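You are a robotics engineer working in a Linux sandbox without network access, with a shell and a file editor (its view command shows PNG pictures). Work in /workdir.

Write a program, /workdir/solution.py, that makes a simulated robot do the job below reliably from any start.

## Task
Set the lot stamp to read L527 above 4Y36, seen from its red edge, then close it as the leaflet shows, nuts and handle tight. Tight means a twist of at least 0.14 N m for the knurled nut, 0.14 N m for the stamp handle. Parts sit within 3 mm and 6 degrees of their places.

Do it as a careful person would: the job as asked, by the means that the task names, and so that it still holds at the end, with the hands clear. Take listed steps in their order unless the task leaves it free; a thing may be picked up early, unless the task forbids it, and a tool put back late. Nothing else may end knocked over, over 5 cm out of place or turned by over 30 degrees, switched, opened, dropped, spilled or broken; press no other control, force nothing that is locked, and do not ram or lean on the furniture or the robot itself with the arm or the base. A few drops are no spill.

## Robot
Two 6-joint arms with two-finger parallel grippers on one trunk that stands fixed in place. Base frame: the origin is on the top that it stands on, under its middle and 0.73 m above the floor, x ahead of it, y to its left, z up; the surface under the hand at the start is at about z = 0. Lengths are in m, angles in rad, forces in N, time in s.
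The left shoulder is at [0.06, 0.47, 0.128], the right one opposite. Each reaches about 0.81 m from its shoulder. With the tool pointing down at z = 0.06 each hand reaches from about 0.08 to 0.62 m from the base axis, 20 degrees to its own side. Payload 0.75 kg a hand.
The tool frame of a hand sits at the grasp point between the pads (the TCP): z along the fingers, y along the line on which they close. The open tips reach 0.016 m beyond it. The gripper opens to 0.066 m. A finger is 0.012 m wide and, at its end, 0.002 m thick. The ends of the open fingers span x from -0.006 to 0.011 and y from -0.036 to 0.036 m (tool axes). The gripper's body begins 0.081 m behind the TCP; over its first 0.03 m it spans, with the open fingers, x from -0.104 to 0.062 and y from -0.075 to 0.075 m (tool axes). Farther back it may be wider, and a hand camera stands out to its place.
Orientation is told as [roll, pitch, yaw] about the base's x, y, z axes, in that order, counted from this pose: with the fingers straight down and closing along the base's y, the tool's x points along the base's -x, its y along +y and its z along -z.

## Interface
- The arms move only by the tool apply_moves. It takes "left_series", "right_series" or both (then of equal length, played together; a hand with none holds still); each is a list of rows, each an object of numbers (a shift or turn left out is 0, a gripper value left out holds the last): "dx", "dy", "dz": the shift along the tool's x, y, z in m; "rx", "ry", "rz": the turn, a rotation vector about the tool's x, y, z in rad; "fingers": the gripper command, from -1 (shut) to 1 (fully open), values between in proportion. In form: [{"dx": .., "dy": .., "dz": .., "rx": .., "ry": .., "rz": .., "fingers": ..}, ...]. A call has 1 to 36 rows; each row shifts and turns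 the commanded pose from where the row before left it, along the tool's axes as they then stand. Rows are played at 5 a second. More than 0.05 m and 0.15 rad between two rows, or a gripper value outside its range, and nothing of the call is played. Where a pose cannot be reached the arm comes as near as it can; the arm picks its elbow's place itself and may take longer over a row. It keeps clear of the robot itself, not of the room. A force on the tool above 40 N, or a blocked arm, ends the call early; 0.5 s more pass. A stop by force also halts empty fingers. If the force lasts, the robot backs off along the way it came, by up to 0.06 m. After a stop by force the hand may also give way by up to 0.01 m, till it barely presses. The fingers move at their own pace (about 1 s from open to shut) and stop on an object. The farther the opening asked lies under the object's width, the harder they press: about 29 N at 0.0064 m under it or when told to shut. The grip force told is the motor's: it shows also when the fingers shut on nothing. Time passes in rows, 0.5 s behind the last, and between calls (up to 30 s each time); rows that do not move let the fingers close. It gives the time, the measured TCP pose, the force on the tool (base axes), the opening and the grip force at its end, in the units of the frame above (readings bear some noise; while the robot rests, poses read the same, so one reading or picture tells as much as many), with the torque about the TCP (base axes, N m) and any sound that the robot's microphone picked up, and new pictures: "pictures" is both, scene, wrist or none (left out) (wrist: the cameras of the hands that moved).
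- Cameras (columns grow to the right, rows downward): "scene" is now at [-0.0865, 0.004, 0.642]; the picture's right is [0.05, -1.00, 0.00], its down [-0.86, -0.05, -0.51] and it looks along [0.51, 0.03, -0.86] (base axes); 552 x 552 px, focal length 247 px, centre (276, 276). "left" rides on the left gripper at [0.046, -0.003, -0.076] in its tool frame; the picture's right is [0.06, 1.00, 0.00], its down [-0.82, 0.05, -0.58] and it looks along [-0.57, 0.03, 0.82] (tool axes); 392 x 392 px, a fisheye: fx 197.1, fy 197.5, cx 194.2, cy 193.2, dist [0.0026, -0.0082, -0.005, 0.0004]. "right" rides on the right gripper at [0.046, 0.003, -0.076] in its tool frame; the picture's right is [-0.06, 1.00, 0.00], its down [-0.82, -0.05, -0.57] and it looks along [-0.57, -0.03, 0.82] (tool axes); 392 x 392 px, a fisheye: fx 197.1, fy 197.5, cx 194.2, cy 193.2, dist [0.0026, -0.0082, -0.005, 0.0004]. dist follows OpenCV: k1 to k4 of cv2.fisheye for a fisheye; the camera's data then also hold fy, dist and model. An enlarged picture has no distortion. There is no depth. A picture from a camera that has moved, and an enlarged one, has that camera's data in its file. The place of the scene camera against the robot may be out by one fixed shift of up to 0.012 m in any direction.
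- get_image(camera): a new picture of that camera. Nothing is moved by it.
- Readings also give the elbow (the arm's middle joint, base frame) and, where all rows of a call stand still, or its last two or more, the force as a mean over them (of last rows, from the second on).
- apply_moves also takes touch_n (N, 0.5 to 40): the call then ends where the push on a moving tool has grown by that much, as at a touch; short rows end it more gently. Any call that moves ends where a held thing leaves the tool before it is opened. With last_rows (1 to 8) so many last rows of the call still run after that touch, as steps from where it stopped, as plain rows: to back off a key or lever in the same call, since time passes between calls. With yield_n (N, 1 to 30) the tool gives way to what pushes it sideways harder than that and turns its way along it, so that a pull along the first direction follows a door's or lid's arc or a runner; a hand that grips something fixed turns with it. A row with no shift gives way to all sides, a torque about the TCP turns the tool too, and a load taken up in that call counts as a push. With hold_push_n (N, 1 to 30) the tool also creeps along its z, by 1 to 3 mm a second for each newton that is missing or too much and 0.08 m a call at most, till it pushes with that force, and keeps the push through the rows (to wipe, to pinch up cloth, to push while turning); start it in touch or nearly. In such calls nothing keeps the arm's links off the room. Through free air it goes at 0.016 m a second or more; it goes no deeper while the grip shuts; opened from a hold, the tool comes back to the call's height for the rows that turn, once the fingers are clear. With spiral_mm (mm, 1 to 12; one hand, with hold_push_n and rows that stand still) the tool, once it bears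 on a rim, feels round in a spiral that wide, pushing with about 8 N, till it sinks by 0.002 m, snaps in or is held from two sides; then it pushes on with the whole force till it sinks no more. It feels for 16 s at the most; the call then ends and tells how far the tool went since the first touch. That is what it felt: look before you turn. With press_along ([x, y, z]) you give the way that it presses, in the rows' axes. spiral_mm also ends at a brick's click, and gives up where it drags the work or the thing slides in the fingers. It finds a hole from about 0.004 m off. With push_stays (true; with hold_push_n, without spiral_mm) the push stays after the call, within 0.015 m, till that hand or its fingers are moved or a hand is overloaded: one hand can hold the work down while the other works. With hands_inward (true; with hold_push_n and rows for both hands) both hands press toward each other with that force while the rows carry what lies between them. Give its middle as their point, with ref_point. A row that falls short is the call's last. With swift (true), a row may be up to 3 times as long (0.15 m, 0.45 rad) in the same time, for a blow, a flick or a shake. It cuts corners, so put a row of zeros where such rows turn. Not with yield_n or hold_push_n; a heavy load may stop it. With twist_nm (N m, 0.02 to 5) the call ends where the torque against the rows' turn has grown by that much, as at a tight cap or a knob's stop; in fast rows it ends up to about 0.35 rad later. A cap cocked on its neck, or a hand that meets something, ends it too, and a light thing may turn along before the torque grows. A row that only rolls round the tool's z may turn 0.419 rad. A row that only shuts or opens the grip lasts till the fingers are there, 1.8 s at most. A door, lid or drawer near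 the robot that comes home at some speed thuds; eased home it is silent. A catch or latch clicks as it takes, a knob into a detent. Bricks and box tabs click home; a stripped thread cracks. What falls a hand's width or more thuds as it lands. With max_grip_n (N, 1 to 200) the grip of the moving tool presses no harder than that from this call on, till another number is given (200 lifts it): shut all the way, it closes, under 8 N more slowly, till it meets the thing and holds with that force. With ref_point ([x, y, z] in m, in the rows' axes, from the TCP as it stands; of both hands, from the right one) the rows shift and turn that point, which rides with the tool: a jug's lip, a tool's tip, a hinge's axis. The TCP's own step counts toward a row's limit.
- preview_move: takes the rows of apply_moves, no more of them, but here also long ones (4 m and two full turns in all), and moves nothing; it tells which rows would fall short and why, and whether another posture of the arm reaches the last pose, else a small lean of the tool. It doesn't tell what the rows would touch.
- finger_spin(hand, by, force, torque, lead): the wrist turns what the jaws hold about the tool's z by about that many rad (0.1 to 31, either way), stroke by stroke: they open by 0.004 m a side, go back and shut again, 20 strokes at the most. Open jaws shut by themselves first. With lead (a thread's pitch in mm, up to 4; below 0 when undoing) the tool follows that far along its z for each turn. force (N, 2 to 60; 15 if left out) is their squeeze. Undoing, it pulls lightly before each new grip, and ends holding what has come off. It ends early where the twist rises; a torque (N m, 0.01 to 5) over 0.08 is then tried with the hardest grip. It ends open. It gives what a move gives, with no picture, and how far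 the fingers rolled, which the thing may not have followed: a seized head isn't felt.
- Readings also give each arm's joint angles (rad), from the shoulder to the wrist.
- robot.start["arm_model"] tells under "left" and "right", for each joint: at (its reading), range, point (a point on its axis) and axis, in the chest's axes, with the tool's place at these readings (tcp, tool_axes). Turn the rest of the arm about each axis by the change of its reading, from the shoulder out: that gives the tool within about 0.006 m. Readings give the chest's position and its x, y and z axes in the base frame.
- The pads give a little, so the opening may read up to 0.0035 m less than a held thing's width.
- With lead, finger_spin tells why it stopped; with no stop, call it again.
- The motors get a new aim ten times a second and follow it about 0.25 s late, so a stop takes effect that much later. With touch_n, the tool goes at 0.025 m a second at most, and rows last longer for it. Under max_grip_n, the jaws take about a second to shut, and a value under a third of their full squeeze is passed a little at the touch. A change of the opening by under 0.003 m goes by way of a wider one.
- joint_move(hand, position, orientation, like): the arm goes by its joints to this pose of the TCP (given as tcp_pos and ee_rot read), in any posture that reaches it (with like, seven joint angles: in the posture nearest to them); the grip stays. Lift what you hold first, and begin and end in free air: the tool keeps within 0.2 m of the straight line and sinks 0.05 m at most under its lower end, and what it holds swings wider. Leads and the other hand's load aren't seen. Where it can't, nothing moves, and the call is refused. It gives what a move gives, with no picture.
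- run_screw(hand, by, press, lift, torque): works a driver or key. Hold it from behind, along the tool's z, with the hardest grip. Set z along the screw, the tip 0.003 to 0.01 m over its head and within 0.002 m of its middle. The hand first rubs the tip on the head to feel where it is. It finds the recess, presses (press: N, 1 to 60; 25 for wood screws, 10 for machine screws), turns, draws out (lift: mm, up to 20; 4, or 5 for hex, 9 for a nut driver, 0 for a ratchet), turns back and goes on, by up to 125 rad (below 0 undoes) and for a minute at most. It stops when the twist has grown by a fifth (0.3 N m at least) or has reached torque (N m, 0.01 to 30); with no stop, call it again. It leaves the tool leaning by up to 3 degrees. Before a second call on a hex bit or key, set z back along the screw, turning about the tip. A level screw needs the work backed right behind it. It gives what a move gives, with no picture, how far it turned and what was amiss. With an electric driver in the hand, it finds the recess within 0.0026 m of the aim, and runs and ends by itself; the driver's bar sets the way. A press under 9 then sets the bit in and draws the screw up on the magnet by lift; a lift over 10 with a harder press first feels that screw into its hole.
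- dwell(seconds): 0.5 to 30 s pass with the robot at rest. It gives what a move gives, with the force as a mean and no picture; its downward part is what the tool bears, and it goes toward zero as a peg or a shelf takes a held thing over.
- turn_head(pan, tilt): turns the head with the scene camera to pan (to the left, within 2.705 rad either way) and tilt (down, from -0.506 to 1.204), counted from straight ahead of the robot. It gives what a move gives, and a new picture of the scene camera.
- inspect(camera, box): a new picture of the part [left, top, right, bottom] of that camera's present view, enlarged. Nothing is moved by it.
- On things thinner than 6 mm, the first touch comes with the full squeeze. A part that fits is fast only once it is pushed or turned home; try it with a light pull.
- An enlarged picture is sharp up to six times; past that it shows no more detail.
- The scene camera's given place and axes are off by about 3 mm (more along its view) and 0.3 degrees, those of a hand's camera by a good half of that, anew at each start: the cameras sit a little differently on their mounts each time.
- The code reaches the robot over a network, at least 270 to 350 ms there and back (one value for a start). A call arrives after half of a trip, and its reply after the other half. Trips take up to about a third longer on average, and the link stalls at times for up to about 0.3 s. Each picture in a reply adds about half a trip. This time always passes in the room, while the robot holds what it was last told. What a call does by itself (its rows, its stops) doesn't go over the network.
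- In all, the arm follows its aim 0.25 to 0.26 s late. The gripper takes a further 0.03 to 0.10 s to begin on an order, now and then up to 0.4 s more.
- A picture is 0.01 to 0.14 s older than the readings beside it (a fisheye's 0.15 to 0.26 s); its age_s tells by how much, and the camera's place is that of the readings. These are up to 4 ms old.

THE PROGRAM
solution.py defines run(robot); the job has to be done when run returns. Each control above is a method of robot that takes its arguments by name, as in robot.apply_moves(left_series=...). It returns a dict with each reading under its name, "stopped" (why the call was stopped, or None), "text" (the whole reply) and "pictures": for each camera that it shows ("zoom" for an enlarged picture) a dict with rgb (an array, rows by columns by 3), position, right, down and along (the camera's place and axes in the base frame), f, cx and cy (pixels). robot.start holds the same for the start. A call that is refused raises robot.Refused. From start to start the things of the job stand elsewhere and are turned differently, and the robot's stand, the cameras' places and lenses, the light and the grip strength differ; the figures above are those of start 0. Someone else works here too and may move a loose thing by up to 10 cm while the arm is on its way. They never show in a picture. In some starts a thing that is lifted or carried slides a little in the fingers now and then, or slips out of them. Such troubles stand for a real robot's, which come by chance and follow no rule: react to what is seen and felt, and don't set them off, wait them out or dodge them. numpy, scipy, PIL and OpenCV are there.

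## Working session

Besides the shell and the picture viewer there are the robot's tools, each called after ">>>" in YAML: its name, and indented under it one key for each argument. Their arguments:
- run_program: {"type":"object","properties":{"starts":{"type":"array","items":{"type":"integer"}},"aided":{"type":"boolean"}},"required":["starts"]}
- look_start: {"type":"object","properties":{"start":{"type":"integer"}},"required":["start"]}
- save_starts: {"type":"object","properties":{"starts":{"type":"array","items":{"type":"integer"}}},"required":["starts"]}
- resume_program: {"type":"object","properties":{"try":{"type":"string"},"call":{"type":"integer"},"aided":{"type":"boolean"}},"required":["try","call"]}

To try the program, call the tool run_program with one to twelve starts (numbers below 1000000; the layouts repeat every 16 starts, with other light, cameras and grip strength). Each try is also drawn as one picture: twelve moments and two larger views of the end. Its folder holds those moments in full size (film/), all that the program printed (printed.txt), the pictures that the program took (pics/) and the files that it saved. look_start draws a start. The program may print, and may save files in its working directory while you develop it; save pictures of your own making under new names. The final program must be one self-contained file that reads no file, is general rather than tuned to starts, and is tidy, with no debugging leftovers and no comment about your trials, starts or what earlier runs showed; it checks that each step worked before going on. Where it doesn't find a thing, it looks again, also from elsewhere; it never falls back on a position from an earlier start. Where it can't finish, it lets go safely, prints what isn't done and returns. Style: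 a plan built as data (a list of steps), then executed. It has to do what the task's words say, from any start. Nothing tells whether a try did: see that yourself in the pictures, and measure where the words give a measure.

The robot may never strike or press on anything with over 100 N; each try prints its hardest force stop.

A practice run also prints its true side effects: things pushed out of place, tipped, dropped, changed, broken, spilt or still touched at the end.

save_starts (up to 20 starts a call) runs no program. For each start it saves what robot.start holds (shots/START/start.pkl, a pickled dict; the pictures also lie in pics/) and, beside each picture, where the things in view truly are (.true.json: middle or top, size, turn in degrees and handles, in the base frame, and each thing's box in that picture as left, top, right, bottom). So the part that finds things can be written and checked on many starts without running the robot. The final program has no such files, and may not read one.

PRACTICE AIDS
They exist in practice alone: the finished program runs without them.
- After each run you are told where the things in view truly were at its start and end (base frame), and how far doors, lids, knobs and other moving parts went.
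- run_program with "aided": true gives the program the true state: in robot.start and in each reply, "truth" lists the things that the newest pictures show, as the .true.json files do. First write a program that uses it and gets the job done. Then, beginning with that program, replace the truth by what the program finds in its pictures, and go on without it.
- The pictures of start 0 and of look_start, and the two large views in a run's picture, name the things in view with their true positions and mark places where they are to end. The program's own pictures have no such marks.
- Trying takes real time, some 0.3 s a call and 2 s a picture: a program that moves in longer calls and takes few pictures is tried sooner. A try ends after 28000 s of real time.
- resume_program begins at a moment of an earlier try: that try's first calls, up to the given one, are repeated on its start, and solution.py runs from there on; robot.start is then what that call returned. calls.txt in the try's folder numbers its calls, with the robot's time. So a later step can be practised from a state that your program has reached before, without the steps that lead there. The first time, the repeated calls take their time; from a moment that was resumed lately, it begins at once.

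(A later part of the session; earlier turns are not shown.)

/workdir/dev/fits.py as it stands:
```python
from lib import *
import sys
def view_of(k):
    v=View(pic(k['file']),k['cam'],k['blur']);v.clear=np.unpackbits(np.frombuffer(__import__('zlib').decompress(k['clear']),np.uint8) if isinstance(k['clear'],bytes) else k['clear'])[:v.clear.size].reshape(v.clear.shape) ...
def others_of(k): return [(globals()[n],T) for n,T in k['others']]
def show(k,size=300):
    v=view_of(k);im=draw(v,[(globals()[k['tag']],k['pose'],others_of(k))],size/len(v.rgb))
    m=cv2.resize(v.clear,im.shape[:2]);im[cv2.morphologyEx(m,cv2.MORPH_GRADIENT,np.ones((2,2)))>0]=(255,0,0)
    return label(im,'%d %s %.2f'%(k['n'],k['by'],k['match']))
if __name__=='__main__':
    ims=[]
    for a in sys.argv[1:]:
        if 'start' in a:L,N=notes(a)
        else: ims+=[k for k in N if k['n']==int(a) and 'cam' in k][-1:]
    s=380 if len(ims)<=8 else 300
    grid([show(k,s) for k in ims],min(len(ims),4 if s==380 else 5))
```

```bash
cd /workdir/dev && cat t33.py data.py; ls ../runs | tail -14; head -c 5000 ../runs/$(ls ../runs | tail -3 | head -1)/out.txt
```

```text
from fits import *
import sys,time
ims=[]
LEANS=(0,-4,4,-9,9,-15,15)
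def held(view,shape,tool,grip,others=()):
    spread=spread_in(tool,(2,0.7,2),(0.7,0.5,2))
    fits=[]
    for lean in LEANS:
        guesses=[tool@pose(PAD+d*MM*Z,rot(lean*DEG*Y))@pose(-PAD)@grip for d in(0,3,6,-3)]
        fits.append(measure(view,shape,guesses,4*MM,spread,others))
    return fits
blur=float(sys.argv[1])
for run in sys.argv[2:]:
    L,N=notes(run);A=Arm(Fake(L),'left');mounts=[Arm(Fake(L),h).read_mount for h in('left','right')]
    local=None
    for i,k in enumerate(N):
        if k.get('by')=='pick':local=None
        if k.get('by')!='examine_held' or k['tag']!='TYPE':continue
        k['blur']=blur;v=view_of(k);sh=globals()[k['tag']]
        if sh is not PLATE:v.clear[3:-3,3:-3]=1
        cam=[kw['camera'] for n,kw,r in L if r.get('n')==k['n']][0]
        first=local is None
        G=k['guesses'][0] if local is None else v.camera@local
        tool=v.camera@inv(mounts[cam=='right'])
        low=G[2,3]<.008
        t=time.time();fits=held(v,sh,tool,inv(tool)@G,[(Shape(boxes=[[(-30,-30,0),(30,30,11)]],spacing=20),G)]*int(low));t=time.time()-t
        f=max(fits,key=lambda f:(f.match-.3+.08*(f is fits[0]))*f.count);local=inv(v.camera)@f.pose
        sc,sg,T=read_sign(v,f.pose);s='%.2f %s %s'%(sc,sg,(inv(f.pose)@T)[:2,3]/MM)
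        P=pose([0,0,21.5*MM])
        print(run[-2:],k['n'],'*' if first else '_' if low else ' ',' '.join('%2.0f'%(g.match*100) for g in fits),show6(gap(inv(tool)@f.pose@P,inv(tool)@G@P)),s)
import json,glob,os,pickle,numpy as np,cv2
from PIL import Image
def pic(path):
    path=path[:-4] if path.endswith('.png') else path
    d=json.load(open(path+'.json'))
    d={k:(np.array(v) if isinstance(v,list) else v) for k,v in d.items()}
    d['rgb']=np.array(Image.open(path+'.png').convert('RGB'));d['path']=path
    return d
def pics(run,pat='*_zoom'): return [pic(p) for p in sorted(glob.glob(f'/workdir/runs/{run}/pics/{pat}.png'),key=lambda s:int(os.path.basename(s).split('_')[0]))]
def log(run): return pickle.load(open(f'/workdir/runs/{run}/log.pkl','rb'))
def truth(s):
    out=[]
    for c in ['scene','left','right']:
        for t in json.load(open(f'/workdir/shots/{s%16}/pics/000_{c}.true.json'))['things']:
            if 'centre' in t and not any(o['name']==t['name'] and o['centre']==t['centre'] for o in out): out.append(t)
    return out
def mosaic(P):
    cx=max(p['cx'] for p in P);cy=max(p['cy'] for p in P)
    W=int(round(cx-min(p['cx'] for p in P)))+552;H=int(round(cy-min(p['cy'] for p in P)))+552
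    M=np.zeros((H,W,3),np.uint8)
    for p in P:
        u=int(round(cx-p['cx']));v=int(round(cy-p['cy']));M[v:v+552,u:u+552]=p['rgb']
    return dict(P[0],cx=cx,cy=cy,rgb=M)
def save(a,path='/tmp/a.png'): Image.fromarray(np.clip(a,0,255).astype(np.uint8)).save(path)
def grid(ims,cols,path='/tmp/a.png'):
    h=max(i.shape[0] for i in ims);w=max(i.shape[1] for i in ims)
    M=np.zeros((h*((len(ims)+cols-1)//cols),w*cols,3),np.uint8)
    for k,i in enumerate(ims):
        if i.ndim==2: i=np.dstack([i]*3)
        M[(k//cols)*h:(k//cols)*h+i.shape[0],(k%cols)*w:(k%cols)*w+i.shape[1]]=np.clip(i,0,255)
    save(M,path)
def plot(series,w=450,h=330,title='',line=True):
    im=np.full((h,w,3),255,np.uint8)
    xs=np.concatenate([s[0] for s in series]);ys=np.concatenate([s[1] for s in series])
    x0,x1,y0,y1=xs.min(),xs.max(),ys.min(),ys.max()
    f=lambda x,y:(int(35+(x-x0)/(x1-x0+1e-9)*(w-45)),int(h-20-(y-y0)/(y1-y0+1e-9)*(h-30)))
    def ticks(a,b):
        st=10**np.floor(np.log10((b-a)/4+1e-9));st*=[k for k in(1,2,5,10) if (b-a)/st/k<=9][0]
        return np.arange(np.ceil(a/st),np.floor(b/st)+1)*st
    for t in ticks(x0,x1): cv2.line(im,f(t,y0),f(t,y1),(220,220,220));cv2.putText(im,'%g'%t,(f(t,y0)[0]-8,h-5),0,.35,(0,0,0))
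    for t in ticks(y0,y1): cv2.line(im,f(x0,t),f(x1,t),(220,220,220));cv2.putText(im,'%g'%t,(2,f(x0,t)[1]+3),0,.35,(0,0,0))
    for k,(x,y) in enumerate(series):
        c=[(220,0,0),(0,0,220),(0,160,0),(200,120,0),(150,0,150),(0,150,150)][k%6];P=[f(a,b) for a,b in zip(x,y)]
        if line: cv2.polylines(im,[np.array(P)],False,c,1,cv2.LINE_AA)
        for p in P: cv2.circle(im,p,2,c,-1)
    cv2.putText(im,title,(40,12),0,.45,(0,0,0));return im
015_start38
015_start39
015_start40
015_start41
015_start42
015_start43
015_start47
016_start48
016_start50
016_start51
016_start53
016_start56
016_start59
017_start59
== [0 t0] raise the hands cpu 1
== [4 t6] look over the bench cpu 1
== [22 t21] calibrate the nearer arm cpu 11
    [25 t45] calibrate FRAME m0.77 n702 [-6.73 7.76 2.70 | 2.30 0.69 -2.62]
    [27 t51] calibrate FRAME m0.77 n704 [0.64 1.58 -0.52 | -0.37 0.22 0.20]
    [29 t57] calibrate FRAME m0.79 n691 [0.30 -0.11 -1.49 | -0.39 0.01 0.11]
    [32 t68] calibrate FRAME m0.77 n694 [-4.80 4.56 2.26 | 0.63 0.21 0.33]
    [34 t75] calibrate FRAME m0.71 n726 [0.18 0.06 -0.74 | 0.23 -0.14 -0.06]
    [36 t80] calibrate FRAME m0.74 n686 [0.20 -1.31 1.07 | 0.06 -0.07 -0.04]
    [38 t89] calibrate FRAME m0.79 n719 [-0.14 -0.08 0.46 | -0.00 0.39 0.08]
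    [40 t96] calibrate FRAME m0.69 n666 [-0.62 -0.31 0.58 | 0.48 0.55 0.18]
== [40 t96] calibrate the other arm cpu 16
    [44 t112] calibrate FRAME m0.74 n686 [2.38 -4.94 -2.18 | -0.87 -1.69 1.92]
    [46 t118] calibrate FRAME m0.72 n638 [-0.88 0.10 0.34 | -0.11 0.78 0.01]
    [49 t132] calibrate FRAME m0.77 n676 [4.59 -4.42 3.22 | 0.14 -1.14 0.98]
    [52 t147] calibrate FRAME m0.78 n701 [0.10 -1.38 -0.44 | -1.15 0.38 0.16]
    [54 t152] calibrate FRAME m0.73 n691 [0.77 -0.05 -0.02 | -0.05 -0.02 -0.03]
    [56 t160] calibrate FRAME m0.69 n691 [-0.13 -0.61 -0.51 | -0.35 0.01 0.01]
    [58 t166] calibrate FRAME m0.79 n647 [-0.09 -0.05 -0.22 | -0.06 0.25 -0.02]
== [58 t166] set the L cpu 20
    [60 t172] recognise TYPE m0.89 n82 [-2.98 0.86 -0.29 | 0.07 0.23 117.43]
   [60 t172] scout left type L [394.  88.  15.] y-63 t0 true letter l  [398.  89.  14.] y-63 t0
   [60 t172] first_leg type L [394.  88.  15.] y-63 t0 left c0.0 side 8 lean 0,0 FIT
    [62 t175] pick TYPE m0.84 n97 [-0.05 0.13 0.34 | 0.06 -0.17 -0.02]
    [64 t177] pick TYPE m0.80 n99 [-0.03 0.45 0.23 | 0.21 -0.01 0.02]
   [69 t185] pick o21.0 F[ 0.4  1.5 -4.8] M0.04[0.17 0.03 -1.54 | -0.08 -0.23 0.14]
    [71 t190] examine_held TYPE m0.73 n68 [-0.76 0.38 -1.45 | 0.13 0.22 -0.13]
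    [72 t190] examine_stamp FRAME m0.77 n390 [0.34 0.81 -0.57 | -0.08 -0.04 0.15]
   [75 t195] aim [-0.10 0.27 0.00 | 0.35 -0.09 0.06] z3.6
    [78 t199] examine_held TYPE m0.67 n69 [-0.33 0.80 0.56 | 2.31 0.96 0.08]
   [78 t199] push_home type True [-0.27 0.57 1.63 | 2.47 0.71 0.16] o21.0 F[ 1.5 -2.9  3.7] M0.03
    [82 t205] examine_stamp FRAME m0.74 n452 [0.01 -1.01 -0.38 | -0.10 -0.05 -0.07]
    [83 t205] sits TYPE m0.94 n68 [0.14 0.60 0.55 | -0.60 -0.30 0.10]
   [83 t205] sits True type L true letter l  [177.  14.  15.] y-63 t0
== [83 t205] set the 5 cpu 21
    [85 t213] recognise TYPE m0.90 n102 [-3.96 0.13 -0.83 | -0.91 0.50 133.15]
   [85 t213] scout left type 5 [241. 531.  15.] y-47 t1 true five type [246. 533.  14.] y-47 t0
   [85 t213] first_leg type 5 [241. 531.  15.] y-47 t1 left c0.2 side 8 lean 1,0 FIT
    [87 t218] pick TYPE m0.88 n97 [-0.12 -0.10 0.13 | 0.27 0.24 0.06]
    [89 t220] pick TYPE m0.76 n99 [-0.10 0.54 0.38 | 0.34 0.29 -0.05]
   [96 t231] pick o21.0 F[ 0.1 -1.4 -5.9] M0.01[1.79 0.02 0.70 | -0.06 0.33 -0.31]
    [98 t239] examine_held TYPE m0.77 n78 [-0.57 0.24 -1.29 | 0.15 0.08 -0.50]
    [99 t239] examine_stamp FRAME m0.75 n410 [-0.28 0.40 -0.59 | -0.08 -0.03 0.03]
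   [109 t251] aim [-0.24 0.34 0.00 | 0.13 -0.22 -0.30] z4.3
    [113 t256] examine_held TYPE m0.93 n63 [6.61 -11.99 -5.27 | -18.82 -10.05 0.11]
   [113 t256] push_home type True [6.67 -12.52 -5.57 | -18.89 -10.30 0.19] o21.0 F[ 1.  -5.7 12.3] M0.03
Could not set the 5: no hand can take the type 5.
   [137 t278] look_over frame [172. -30.  26.] y-63 t0; back plate [ 440. -289.   21.] y157 t4; handle [ 298. -434.   37.] y-1 t0; nut [ 281. -318.   15.] y0 t0; nut [ 354. -191.   14.] y-0 t0; type 2 [332. -24.  16.] y98 t0; type 8 [283. 293.  24.] y-90 t0; type 4 [103. 263.  16.] y112 t0; type Y [224. 416.  24.] y170 t0; type 3 [420. 331.  24.] y-4 t0; type 6 [299. 151.  16.] y-105 t0; type 9 [283. 233.  24.] y-90 t0; type M [198. 353.  24.] y-90 t0; type 7 [331. 231.  24.] y-24 t0
Could not set the 5: the type 5 is not to be seen.
   [155 t312] look_over frame [172. -30.  26.] y-63 t0; back plate [ 440. -289.   21.] y157 t4; handle [ 298. -434.   37.] y0 t0; nut [ 281. -318.   14.] y0 t0; nut [ 354. -191.   14.] y-0 t0; type 2 [332. -24.  16.] y98 t0; type 8 [283. 293.  24.] y-90 t0; type 4 [103. 263.  16.] y112 t0; type Y [224. 416.  24.] y170 t0; type M [198. 353.  24.] y-90 t0; type 6 [299. 151.  16.] y-105 t0; type 9 [283. 233.  24.] y-90 t0; type 7 [331. 231.  24.] y-24 t0; type 3 [426. 335.  16.] y-4 t0
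Could not set the 5: the type 5 is not to be seen.
   [171 t330] look_over frame [172. -30.  26.] y-63 t0; back plate [ 440. -289.   21.] y157 t4; handle [ 298. -434.   37.] y-3 t0; nut [ 281. -318.   15.] y0 t0; nut [ 354. -191.   14.] y-0 t0; type 2 [332. -24.  16.] y98 t0; type 8 [283. 293.  24.] y-90 t0; type 4 [103. 263.  16.] y112 t0; type Y [224. 416.  24.] y170 t0; type 6 [299. 151.  16.] y-105 t0; type M [198. 353.  24.] y-90 t0; type 9 [283. 233.  24.] y-90 t0; type 7 [331. 231.  24.] y-24 t0; type 3 [426. 335.  16.] y-4 t0
Could not s
```

```bash
cd /workdir/runs && grep -h -E "push_home" 015_*/out.txt 016_*/out.txt | cut -c1-125 | sed 's/push_home//; s/o2[0-9.]* //' | head -90
```

```text
   [81 t199]  type True [1.93 -2.08 0.19 | -4.97 -4.66 0.62] F[ 2.  -4.6 12.5] M0.03
   [107 t245]  type False [-0.14 -0.46 12.61 | -0.00 0.02 0.27] F[ 1.9 -3.6  2.8] M0.01
   [119 t260]  type True [5.64 -5.10 2.25 | -13.07 -13.11 0.03] F[ 2.2 -7.2  8.3] M0.02
   [153 t313]  type True [-0.57 0.82 2.58 | -0.39 0.57 -0.63] F[ 1.2 -3.7 11.8] M0.06
   [186 t371]  type False [-0.32 -1.11 12.24 | -0.08 -0.05 -0.07] F[-0.1  1.4 10.2] M-0.03
   [196 t383]  type True [-1.50 1.13 -0.01 | 3.01 2.99 0.13] F[3.2 3.6 4. ] M0.01
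   [223 t435]  type True [1.09 -1.56 -0.26 | -2.12 -1.69 -0.06] F[  6.5 -17.2   3.2] M0.04
   [252 t483]  type False [0.03 -1.25 13.02 | -0.58 -0.29 -0.24] F[ 1.5 -1.8  6. ] M-0.02
   [260 t494]  type True [0.14 -0.36 2.76 | -0.21 -0.09 0.20] F[-3.6 12.3  6.3] M0.02
   [316 t594]  type True [0.57 0.11 -0.11 | -0.40 -1.09 0.17] F[ 2.1  1.7 14.5] M-0.09
   [349 t656]  type False [-1.03 -2.73 9.46 | -0.52 -0.15 -0.02] F[-1.8  1.3 13.9] M0.12
   [358 t668]  type False [0.22 -2.04 9.55 | -0.31 -0.24 -0.30] F[-1.2 -0.8 10.6] M0.11
   [368 t680]  type False [0.11 -0.03 11.32 | 0.25 0.03 -0.20] F[-2.6  5.4  4.7] M0.07
   [380 t695]  type False [-0.33 -1.76 9.84 | -0.45 -0.38 -0.33] F[-2.5  0.1 10.2] M0.11
   [386 t703]  type False [-0.36 0.66 11.20 | 0.17 -0.03 0.14] F[-1.6  3.   4.9] M0.11
   [395 t715]  type False [0.52 -0.52 11.54 | 0.30 0.30 0.53] F[-3.2 10.8  4.4] M0.00
   [406 t728]  type False [0.16 0.71 11.26 | 0.40 0.17 -0.11] F[-2.7  7.2  5.2] M0.04
   [413 t737]  type False [-0.69 -2.40 10.10 | -0.46 -0.24 -0.30] F[-3.7  1.5 14.8] M0.16
   [423 t750]  type False [0.77 -0.02 11.38 | 0.50 -0.27 0.03] F[-4.3 12.4  0.6] M-0.08
   [435 t765]  type False [-1.46 -2.05 9.76 | -0.56 -0.28 -0.36] F[-0.8 -1.2 13.7] M0.15
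   [439 t772]  type False [-0.34 -2.41 9.95 | -0.49 -0.54 -0.27] F[-2.6  1.9 11.3] M0.08
   [447 t782]  type False [0.25 1.38 11.24 | 0.69 -0.24 -0.03] F[-2.1  5.7  3.8] M0.06
   [463 t802]  type False [-1.30 -1.35 11.24 | -0.57 0.05 0.13] F[  4.6 -14.6   3.6] M0.02
   [469 t809]  type True [0.41 0.39 0.77 | -0.05 0.11 -0.19] F[-7.  15.9  1.8] M0.06
   [516 t885]  back plate True [0.61 0.58 0.95 | 0.15 -0.46 -0.05] F[ 1.7  1.2 14.2] M-0.02
   [124 t270]  type False [-0.30 -0.40 12.72 | 0.45 -0.14 0.05] F[-9.  14.6  1. ] M0.01
   [134 t282]  type True [0.30 -0.04 0.62 | -0.33 -0.08 -0.03] F[ 1.7 -3.3  9.1] M-0.02
   [169 t343]  type False [0.46 -0.09 12.90 | -0.31 -0.07 0.30] F[-8.5 11.1  5. ] M0.02
   [182 t360]  type False [-2.30 0.12 13.23 | 0.61 -1.00 -0.13] F[ 2.3 -0.8  7.4] M-0.03
   [191 t372]  type False [0.14 -0.82 13.16 | -0.31 0.41 0.36] F[-5.2  7.1  2.5] M-0.01
   [195 t378]  type False [-0.29 -0.51 13.14 | -0.12 0.11 0.15] F[-3.3  7.   3.4] M0.02
   [207 t394]  type True [-1.56 -13.68 -0.03 | -19.96 -0.26 0.64] F[-10.5  14.4   4.2] M0.08
   [277 t527]  type False [1.77 -1.47 10.76 | -0.72 -0.19 0.11] F[ 2.3  0.  15.4] M-0.15
   [289 t542]  type False [-0.62 -0.84 11.63 | -0.18 0.50 -0.03] F[-1.8  4.4  6.5] M-0.11
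   [306 t563]  type False [0.29 -0.79 11.32 | 0.23 -0.08 0.21] F[-1.1  3.   4.3] M-0.03
   [313 t573]  type False [-0.77 -0.59 10.78 | -0.47 0.30 0.04] F[ 4.1 -3.9 16.2] M-0.05
   [329 t593]  type True [-0.32 3.61 -0.81 | 7.99 -0.66 0.22] F[1.7 3.1 7.6] M-0.05
   [354 t641]  type False [0.23 -0.66 12.87 | -0.07 0.39 0.20] F[  8.4 -11.1  11.8] M0.01
   [360 t649]  type False [0.12 -0.43 12.75 | -0.01 -0.12 0.12] F[-9.8 14.6  1.7] M0.02
   [370 t663]  type False [-0.45 -0.98 13.48 | -0.07 -0.12 0.06] F[ 0.3 -0.7  4.8] M0.03
   [383 t679]  type False [1.95 -2.16 13.80 | -0.08 -0.17 0.16] F[-11.1  16.    0.1] M0.03
   [395 t694]  type False [-0.57 1.63 11.88 | -0.03 0.20 -0.11] F[-2.4  4.5  1.3] M0.06
   [412 t715]  type False [1.10 -0.62 13.56 | -0.14 0.85 -0.22] F[-8.4 10.3  4.7] M0.05
   [424 t730]  type False [10.66 -11.42 11.15 | -1.01 -1.14 0.58] F[ 5.  -5.3  7.4] M0.03
   [437 t747]  type False [1.13 -3.98 13.65 | 0.09 0.46 0.00] F[-4.8  6.3  3.9] M0.00
   [454 t768]  type False [4.48 -4.15 13.48 | 0.14 0.32 0.05] F[-9.4 13.6  3.4] M0.04
   [465 t782]  type True [0.85 0.76 1.67 | -0.14 0.43 -0.46] F[-2.2  5.4  7.9] M0.04
   [495 t830]  type True [0.43 -0.55 0.24 | 0.00 0.34 -0.10] F[  8.2 -13.    0.4] M-0.04
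   [545 t933]  type True [-0.19 -1.19 0.22 | -1.53 0.03 0.11] F[ 0.5 -0.3  6. ] M-0.01
   [667 t1184]  type True [-0.72 -8.19 -4.48 | -20.19 0.81 0.22] F[2.9 1.6 9.8] M0.02
   [702 t1252]  type False [3.24 -0.81 12.86 | 0.33 1.00 0.26] F[-5.8  8.1  4.1] M-0.01
   [715 t1268]  type False [2.15 1.29 12.87 | 1.04 0.18 -0.08] F[ 5.4 -8.2 10.3] M0.00
   [727 t1283]  type False [1.02 -0.98 13.14 | 0.52 -0.03 0.15] F[-6.7 10.6  5.2] M0.03
   [740 t1299]  type False [2.24 -0.29 13.13 | -0.42 0.71 -0.16] F[-5.   8.5  5.3] M-0.03
   [746 t1307]  type True [0.27 -2.14 -0.21 | -1.70 0.52 -0.04] F[ 4.9 -7.7 14.6] M0.11
   [798 t1388]  back plate False [0.38 0.06 20.42 | -0.73 0.43 0.24] F[-6.2 -7.2  2.9] M0.08
   [804 t1396]  back plate False [0.41 0.44 20.14 | 0.12 0.11 0.29] F[-3.4 -4.5  4.5] M0.13
   [818 t1416]  back plate True [0.54 0.66 2.42 | 0.37 -0.16 -0.04] F[-4.  -5.7 10.2] M0.07
   [852 t1472]  back plate False [1.37 1.54 5.08 | 0.50 -0.25 0.03] F[ 1.4  0.4 12.9] M0.03
   [860 t1484]  back plate False [1.30 1.36 4.86 | 0.32 -0.35 0.03] F[-0.1 -2.2 14. ] M0.08
   [880 t1513]  back plate False [1.06 1.58 4.99 | 0.75 -0.59 -0.05] F[ 5.6  8.9 16.2] M0.00
   [890 t1526]  back plate False [-0.53 2.07 20.22 | -0.46 0.36 -0.07] F[-10.9 -17.1   3.3] M0.07
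   [906 t1546]  back plate True [0.95 0.02 1.11 | 0.16 -0.32 0.08] F[ 2.4  4.9 10.3] M-0.05
   [90 t206]  type False [1.96 -0.15 9.36 | -0.27 -0.29 -0.03] F[ 5.5 -3.7  3.4] M-0.02
   [101 t219]  type True [-0.03 0.91 1.28 | -0.44 -0.27 -0.21] F[ 2.  -1.8  3.1] M-0.03
   [129 t269]  type True [4.31 -5.87 -3.46 | -17.51 -10.17 -0.41] F[-4.7  5.8  3.4] M-0.06
   [162 t321]  type True [-0.46 1.69 -1.64 | -6.67 -4.15 -0.11] F[-7.5  5.8  2.7] M0.04
   [200 t384]  type True [-6.85 10.02 2.98 | 15.05 8.47 0.10] F[-4.6  2.  11.4] M-0.10
   [234 t437]  type True [3.03 -6.26 -6.89 | -16.04 -9.54 0.33] F[-8.5  7.9  4.1] M-0.05
   [270 t496]  type False [4.03 0.99 9.82 | -0.28 -0.50 0.11] F[ 3.5 -1.9 16.4] M0.01
   [279 t508]  type True [4.56 -4.81 -6.04 | -16.94 -9.50 -0.07] F[ 1.8 -2.4  9.2] M-0.01
   [307 t556]  type True [2.63 -5.45 -4.46 | -16.12 -9.63 -0.17] F[ 0.6 -0.5  2.3] M-0.01
   [337 t610]  type True [3.66 -6.36 -5.20 | -16.60 -10.10 -0.02] F[0.2 0.4 3.5] M0.05
   [384 t702]  type False [1.26 -1.30 6.71 | -0.35 -0.19 -0.08] F[ 6.  -6.9  3.9] M-0.06
   [397 t717]  type True [1.08 -1.07 0.17 | -0.74 -0.58 -0.38] F[ 10.2 -11.4  -0.4] M0.02
   [468 t842]  back plate True [0.45 0.88 -0.33 | -0.21 -0.04 -0.02] F[ 0.8 -0.7  6.2] M0.00
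   [85 t220]  type True [1.94 -1.90 -0.29 | -2.20 -4.72 0.09] F[-0.1 -2.4 12.7] M-0.02
   [109 t261]  type True [-3.44 4.82 1.06 | 9.51 18.44 -0.21] F[-0.5 -7.9 16.6] M0.05
   [143 t321]  type False [5.40 -2.95 4.02 | -9.09 -15.44 -0.34] F[-0.7 -2.2 11.5] M-0.01
   [150 t331]  type False [-0.25 -0.08 13.66 | 0.14 0.20 0.26] F[ 1.8 -0.4  7.9] M0.02
   [78 t199]  type True [-0.27 0.57 1.63 | 2.47 0.71 0.16] F[ 1.5 -2.9  3.7] M0.03
   [113 t256]  type True [6.67 -12.52 -5.57 | -18.89 -10.30 0.19] F[ 1.  -5.7 12.3] M0.03
```

```bash
cd /workdir/runs && grep -h -E " take " 015_*/out.txt 016_*/out.txt 014*/out.txt | sed 's/.*take //' | sed 's/[0-9.-]\+/#/g' | sort | uniq -c | sort -rn | head -20; grep -h "Could not" 015_*/out.txt 016_*/out.txt | sed 's/Could not [^:]*: //; s/type [0-9A-Z]/type/; s/[0-9.-]\+/#/g' | sort | uniq -c | sort -rn | head -20; cat ../dev/kin.py | head -70
```

```text
     13 left hand out of reach, approached as far as the arm can: row # (row #: the arm would meet the robot's body; short by # m and # rad)
      6 stops so far: #, the hardest at # N
      5 left hand out of reach, approached as far as the arm can: row # (row #: the arm would meet the robot's body; short by # m and # rad) stops so far: #, the hardest at # N stopped in row # (left 
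      1 the type #
      1 stops so far: #, the hardest at # N stopped in row # (left hand): the force on the tool passed its limit at # N (the readings are from after the stop); the commanded pose is now the measured one
      1 left hand out of reach, approached as far as the arm can: row # (row #: the arm would meet the robot's body; short by # m and # rad) stops so far: #, the hardest at # N stopped in row # (left h
      1 left hand out of reach, approached as far as the arm can: row # (row #: the arm would meet the robot's body; short by # m and # rad) stops so far: #, the hardest at # N stopped in row # (left
     21 the back plate is not to be seen#
      7 the type is not to be seen#
      6 the left arm stopped in row # (left hand): the force on the tool passed its limit at # N (the readings are from after the stop); the commanded pose is now the measured one#
      4 the type is not where it was#
      4 the place of the type is out of reach#
      4 the fingers did not close squarely on the type#
      3 the frame is not where it was#
      3 the fingers did not get round the type#
      1 no hand can take the type#
import sys,time
import lib,sv
from sv import *
SRC={**{int(r.split('start')[1])%16:r for r in RUNS},**{s:f'005_start{s}' for s in (1,3,5,13)}}
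try: SRC.update(json.load(open('/workdir/dev/more.json')))
except Exception: pass
class Kin:
    class Refused(Exception):pass
    def __init__(s):
        s.start=log('015_start32')[0][2];s.r=dict(s.start,stopped=None);s.t=0;s.n=0;s.p=0
        s.A={n:Arm(s,n) for n in('left','right')}
    def put(s,n):
        A=s.A[n];T=A.links.forward(A.q);s.r=dict(s.r);s.r[n+'_tcp_pos']=T[:3,3];s.r[n+'_ee_rot']=Rotation.from_matrix(T[:3,:3]@DOWN).as_euler('xyz');s.r[n+'_gripper_width']=A.opening;return s.r
    def joint_move(s,hand,position,orientation):
        A=s.A[hand];A.command=A.links.forward(A.q);return s.put(hand)
    def apply_moves(s,left_series=None,right_series=None,twist_nm=None):
        n='left' if left_series else 'right';A=s.A[n];s.n+=1;s.t+=.9;s.r['stopped']=None;f=sys._getframe(1);thing=None
        while f:
            if f.f_code.co_name in('pick','regrip','stroke'):thing=f.f_locals['thing'];span=f.f_locals.get('span',thing.kind.width[0]);break
            f=f.f_back
        q0=A.q
        for row in left_series or right_series:
            v=np.array([row.get(a,0) for a in ("dx", "dy", "dz", "rx", "ry", "rz")]);s.t+=.2
            if v.any():
                A.command=A.command@nudged(np.eye(4),v);q=A.links.inverse(A.command);r=A.reach_at(q)
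                if norm(gap(A.links.forward(q),A.command))>1e-3 or (q<A.links.limits[:,0]).any() or (q>A.links.limits[:,1]).any():print('      LIMIT',q)
                A.q=np.clip(A.q,q-A.friction.lead(np.ones(6),r),q-A.friction.lead(-np.ones(6),r))
            if 'fingers' in row:A.opening=(row['fingers']+1)*.033 if row['fingers']>-1 else span-.0014
            if twist_nm and thing.thread_left-abs(A.q[5]-q0[5])*thing.kind.pitch<0:s.r['stopped']='torque grew';A.command=A.links.forward(A.q);break
        s.r[n+'_wrist_torque']=[0,0,.3 if thing and f.f_code.co_name=='stroke' and thing.thread_left<-.00005 else 0]
        return s.put(n)
def test(k,verbose):
    r=SRC.get(k) or SRC[str(k)]
    if r.startswith('005'):old(r)
    R=Kin();G=vars(lib);real={n:G[n] for n in('measure','refine','recognise','read_sign')};out=[]
    G['overhead']=lambda robot:top(r)
    class V:
        def __init__(s,h):s.camera=h.tool@h.mount;R.p+=1
        def project(s,p):return p
    Hand.look=lambda h,p:V(h);Hand.find_fingers=lambda h:True
    J=Job(R)
    def rec(view,kind,p,*a):
        t=min(J.bench.things,key=lambda t:norm(t.middle-p));sg=t.sign
        if kind is TYPES and sg is None and tilt_of(t.pose)<.3:sg=[c for c in 'L5274Y36' if c not in [x.sign for x in J.bench.things]][-1]
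        return Thing(kind,t.pose,sg),.9
    fl=Router.first_leg
    def first_leg(s,goals):
        t=time.time();g=fl(s,goals);ln=lambda T:round(180-tilt_of(T@inv(g.grip))/DEG)
        out.append('%s:%s%s%s%s%s'%(s.thing.sign or s.kind.name[:3],g.hand.name[0].upper(),'' if g.fitting else '>(%.2f %.2f)'%tuple(g.target[:2,3]),'/%d,%d'%(ln(s.thing.pose),ln(g.target)) if ln(s.thing.pose)+ln(g.target)>8 else '',' s%d'%(g.side_room/MM) if g.side_room<.007 else '',' %.0fs'%(time.time()-t) if time.time()-t>2 else ''));return g
    Router.first_leg=first_leg
    def cal(h,sightings,prior,spread):h.ns=len(sightings);return prior,0
    Hand.calibrate=cal
    t0=time.time()
    try:
        for i,(title,action,*a) in enumerate(PLAN):
            action(J,*a)
            if verbose:print(title,round(R.t),R.n,R.p,round(time.time()-t0))
            if i==1:
                G['measure']=lambda v,s,g,*a,**k:Fit(g[0],None,.8,300);G['refine']=lambda v,s,T,*a,**k:Fit(T,None,.8,300);G['recognise']=rec
                G['read_sign']=lambda v,T:(.9,min(J.bench.things,key=lambda t:norm(t.pose[:3,3]-T[:3,3])).sign,T)
            if action is Job.run_down:out.append('%s%.1f'%(J.out.name[0],np.ptp(J.out.rolls(J.fitted[a[0]]))))
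        for h in J.hands:h.park();h.park(PARKING[1]);h.park()
    except Setback as e:out.append('FAIL %s: %s'%(title,e))
    print(k,'views',[getattr(h,'ns',0) for h in J.hands],'t%d calls %d pics %d cpu %d'%(R.t,R.n,R.p,time.time()-t0),' | '.join(out),flush=True)
    G.update(real);Router.first_leg=fl
    return J
if __name__=='__main__':
    for a in sys.argv[1:]:test(int(a),len(sys.argv)==2)
```

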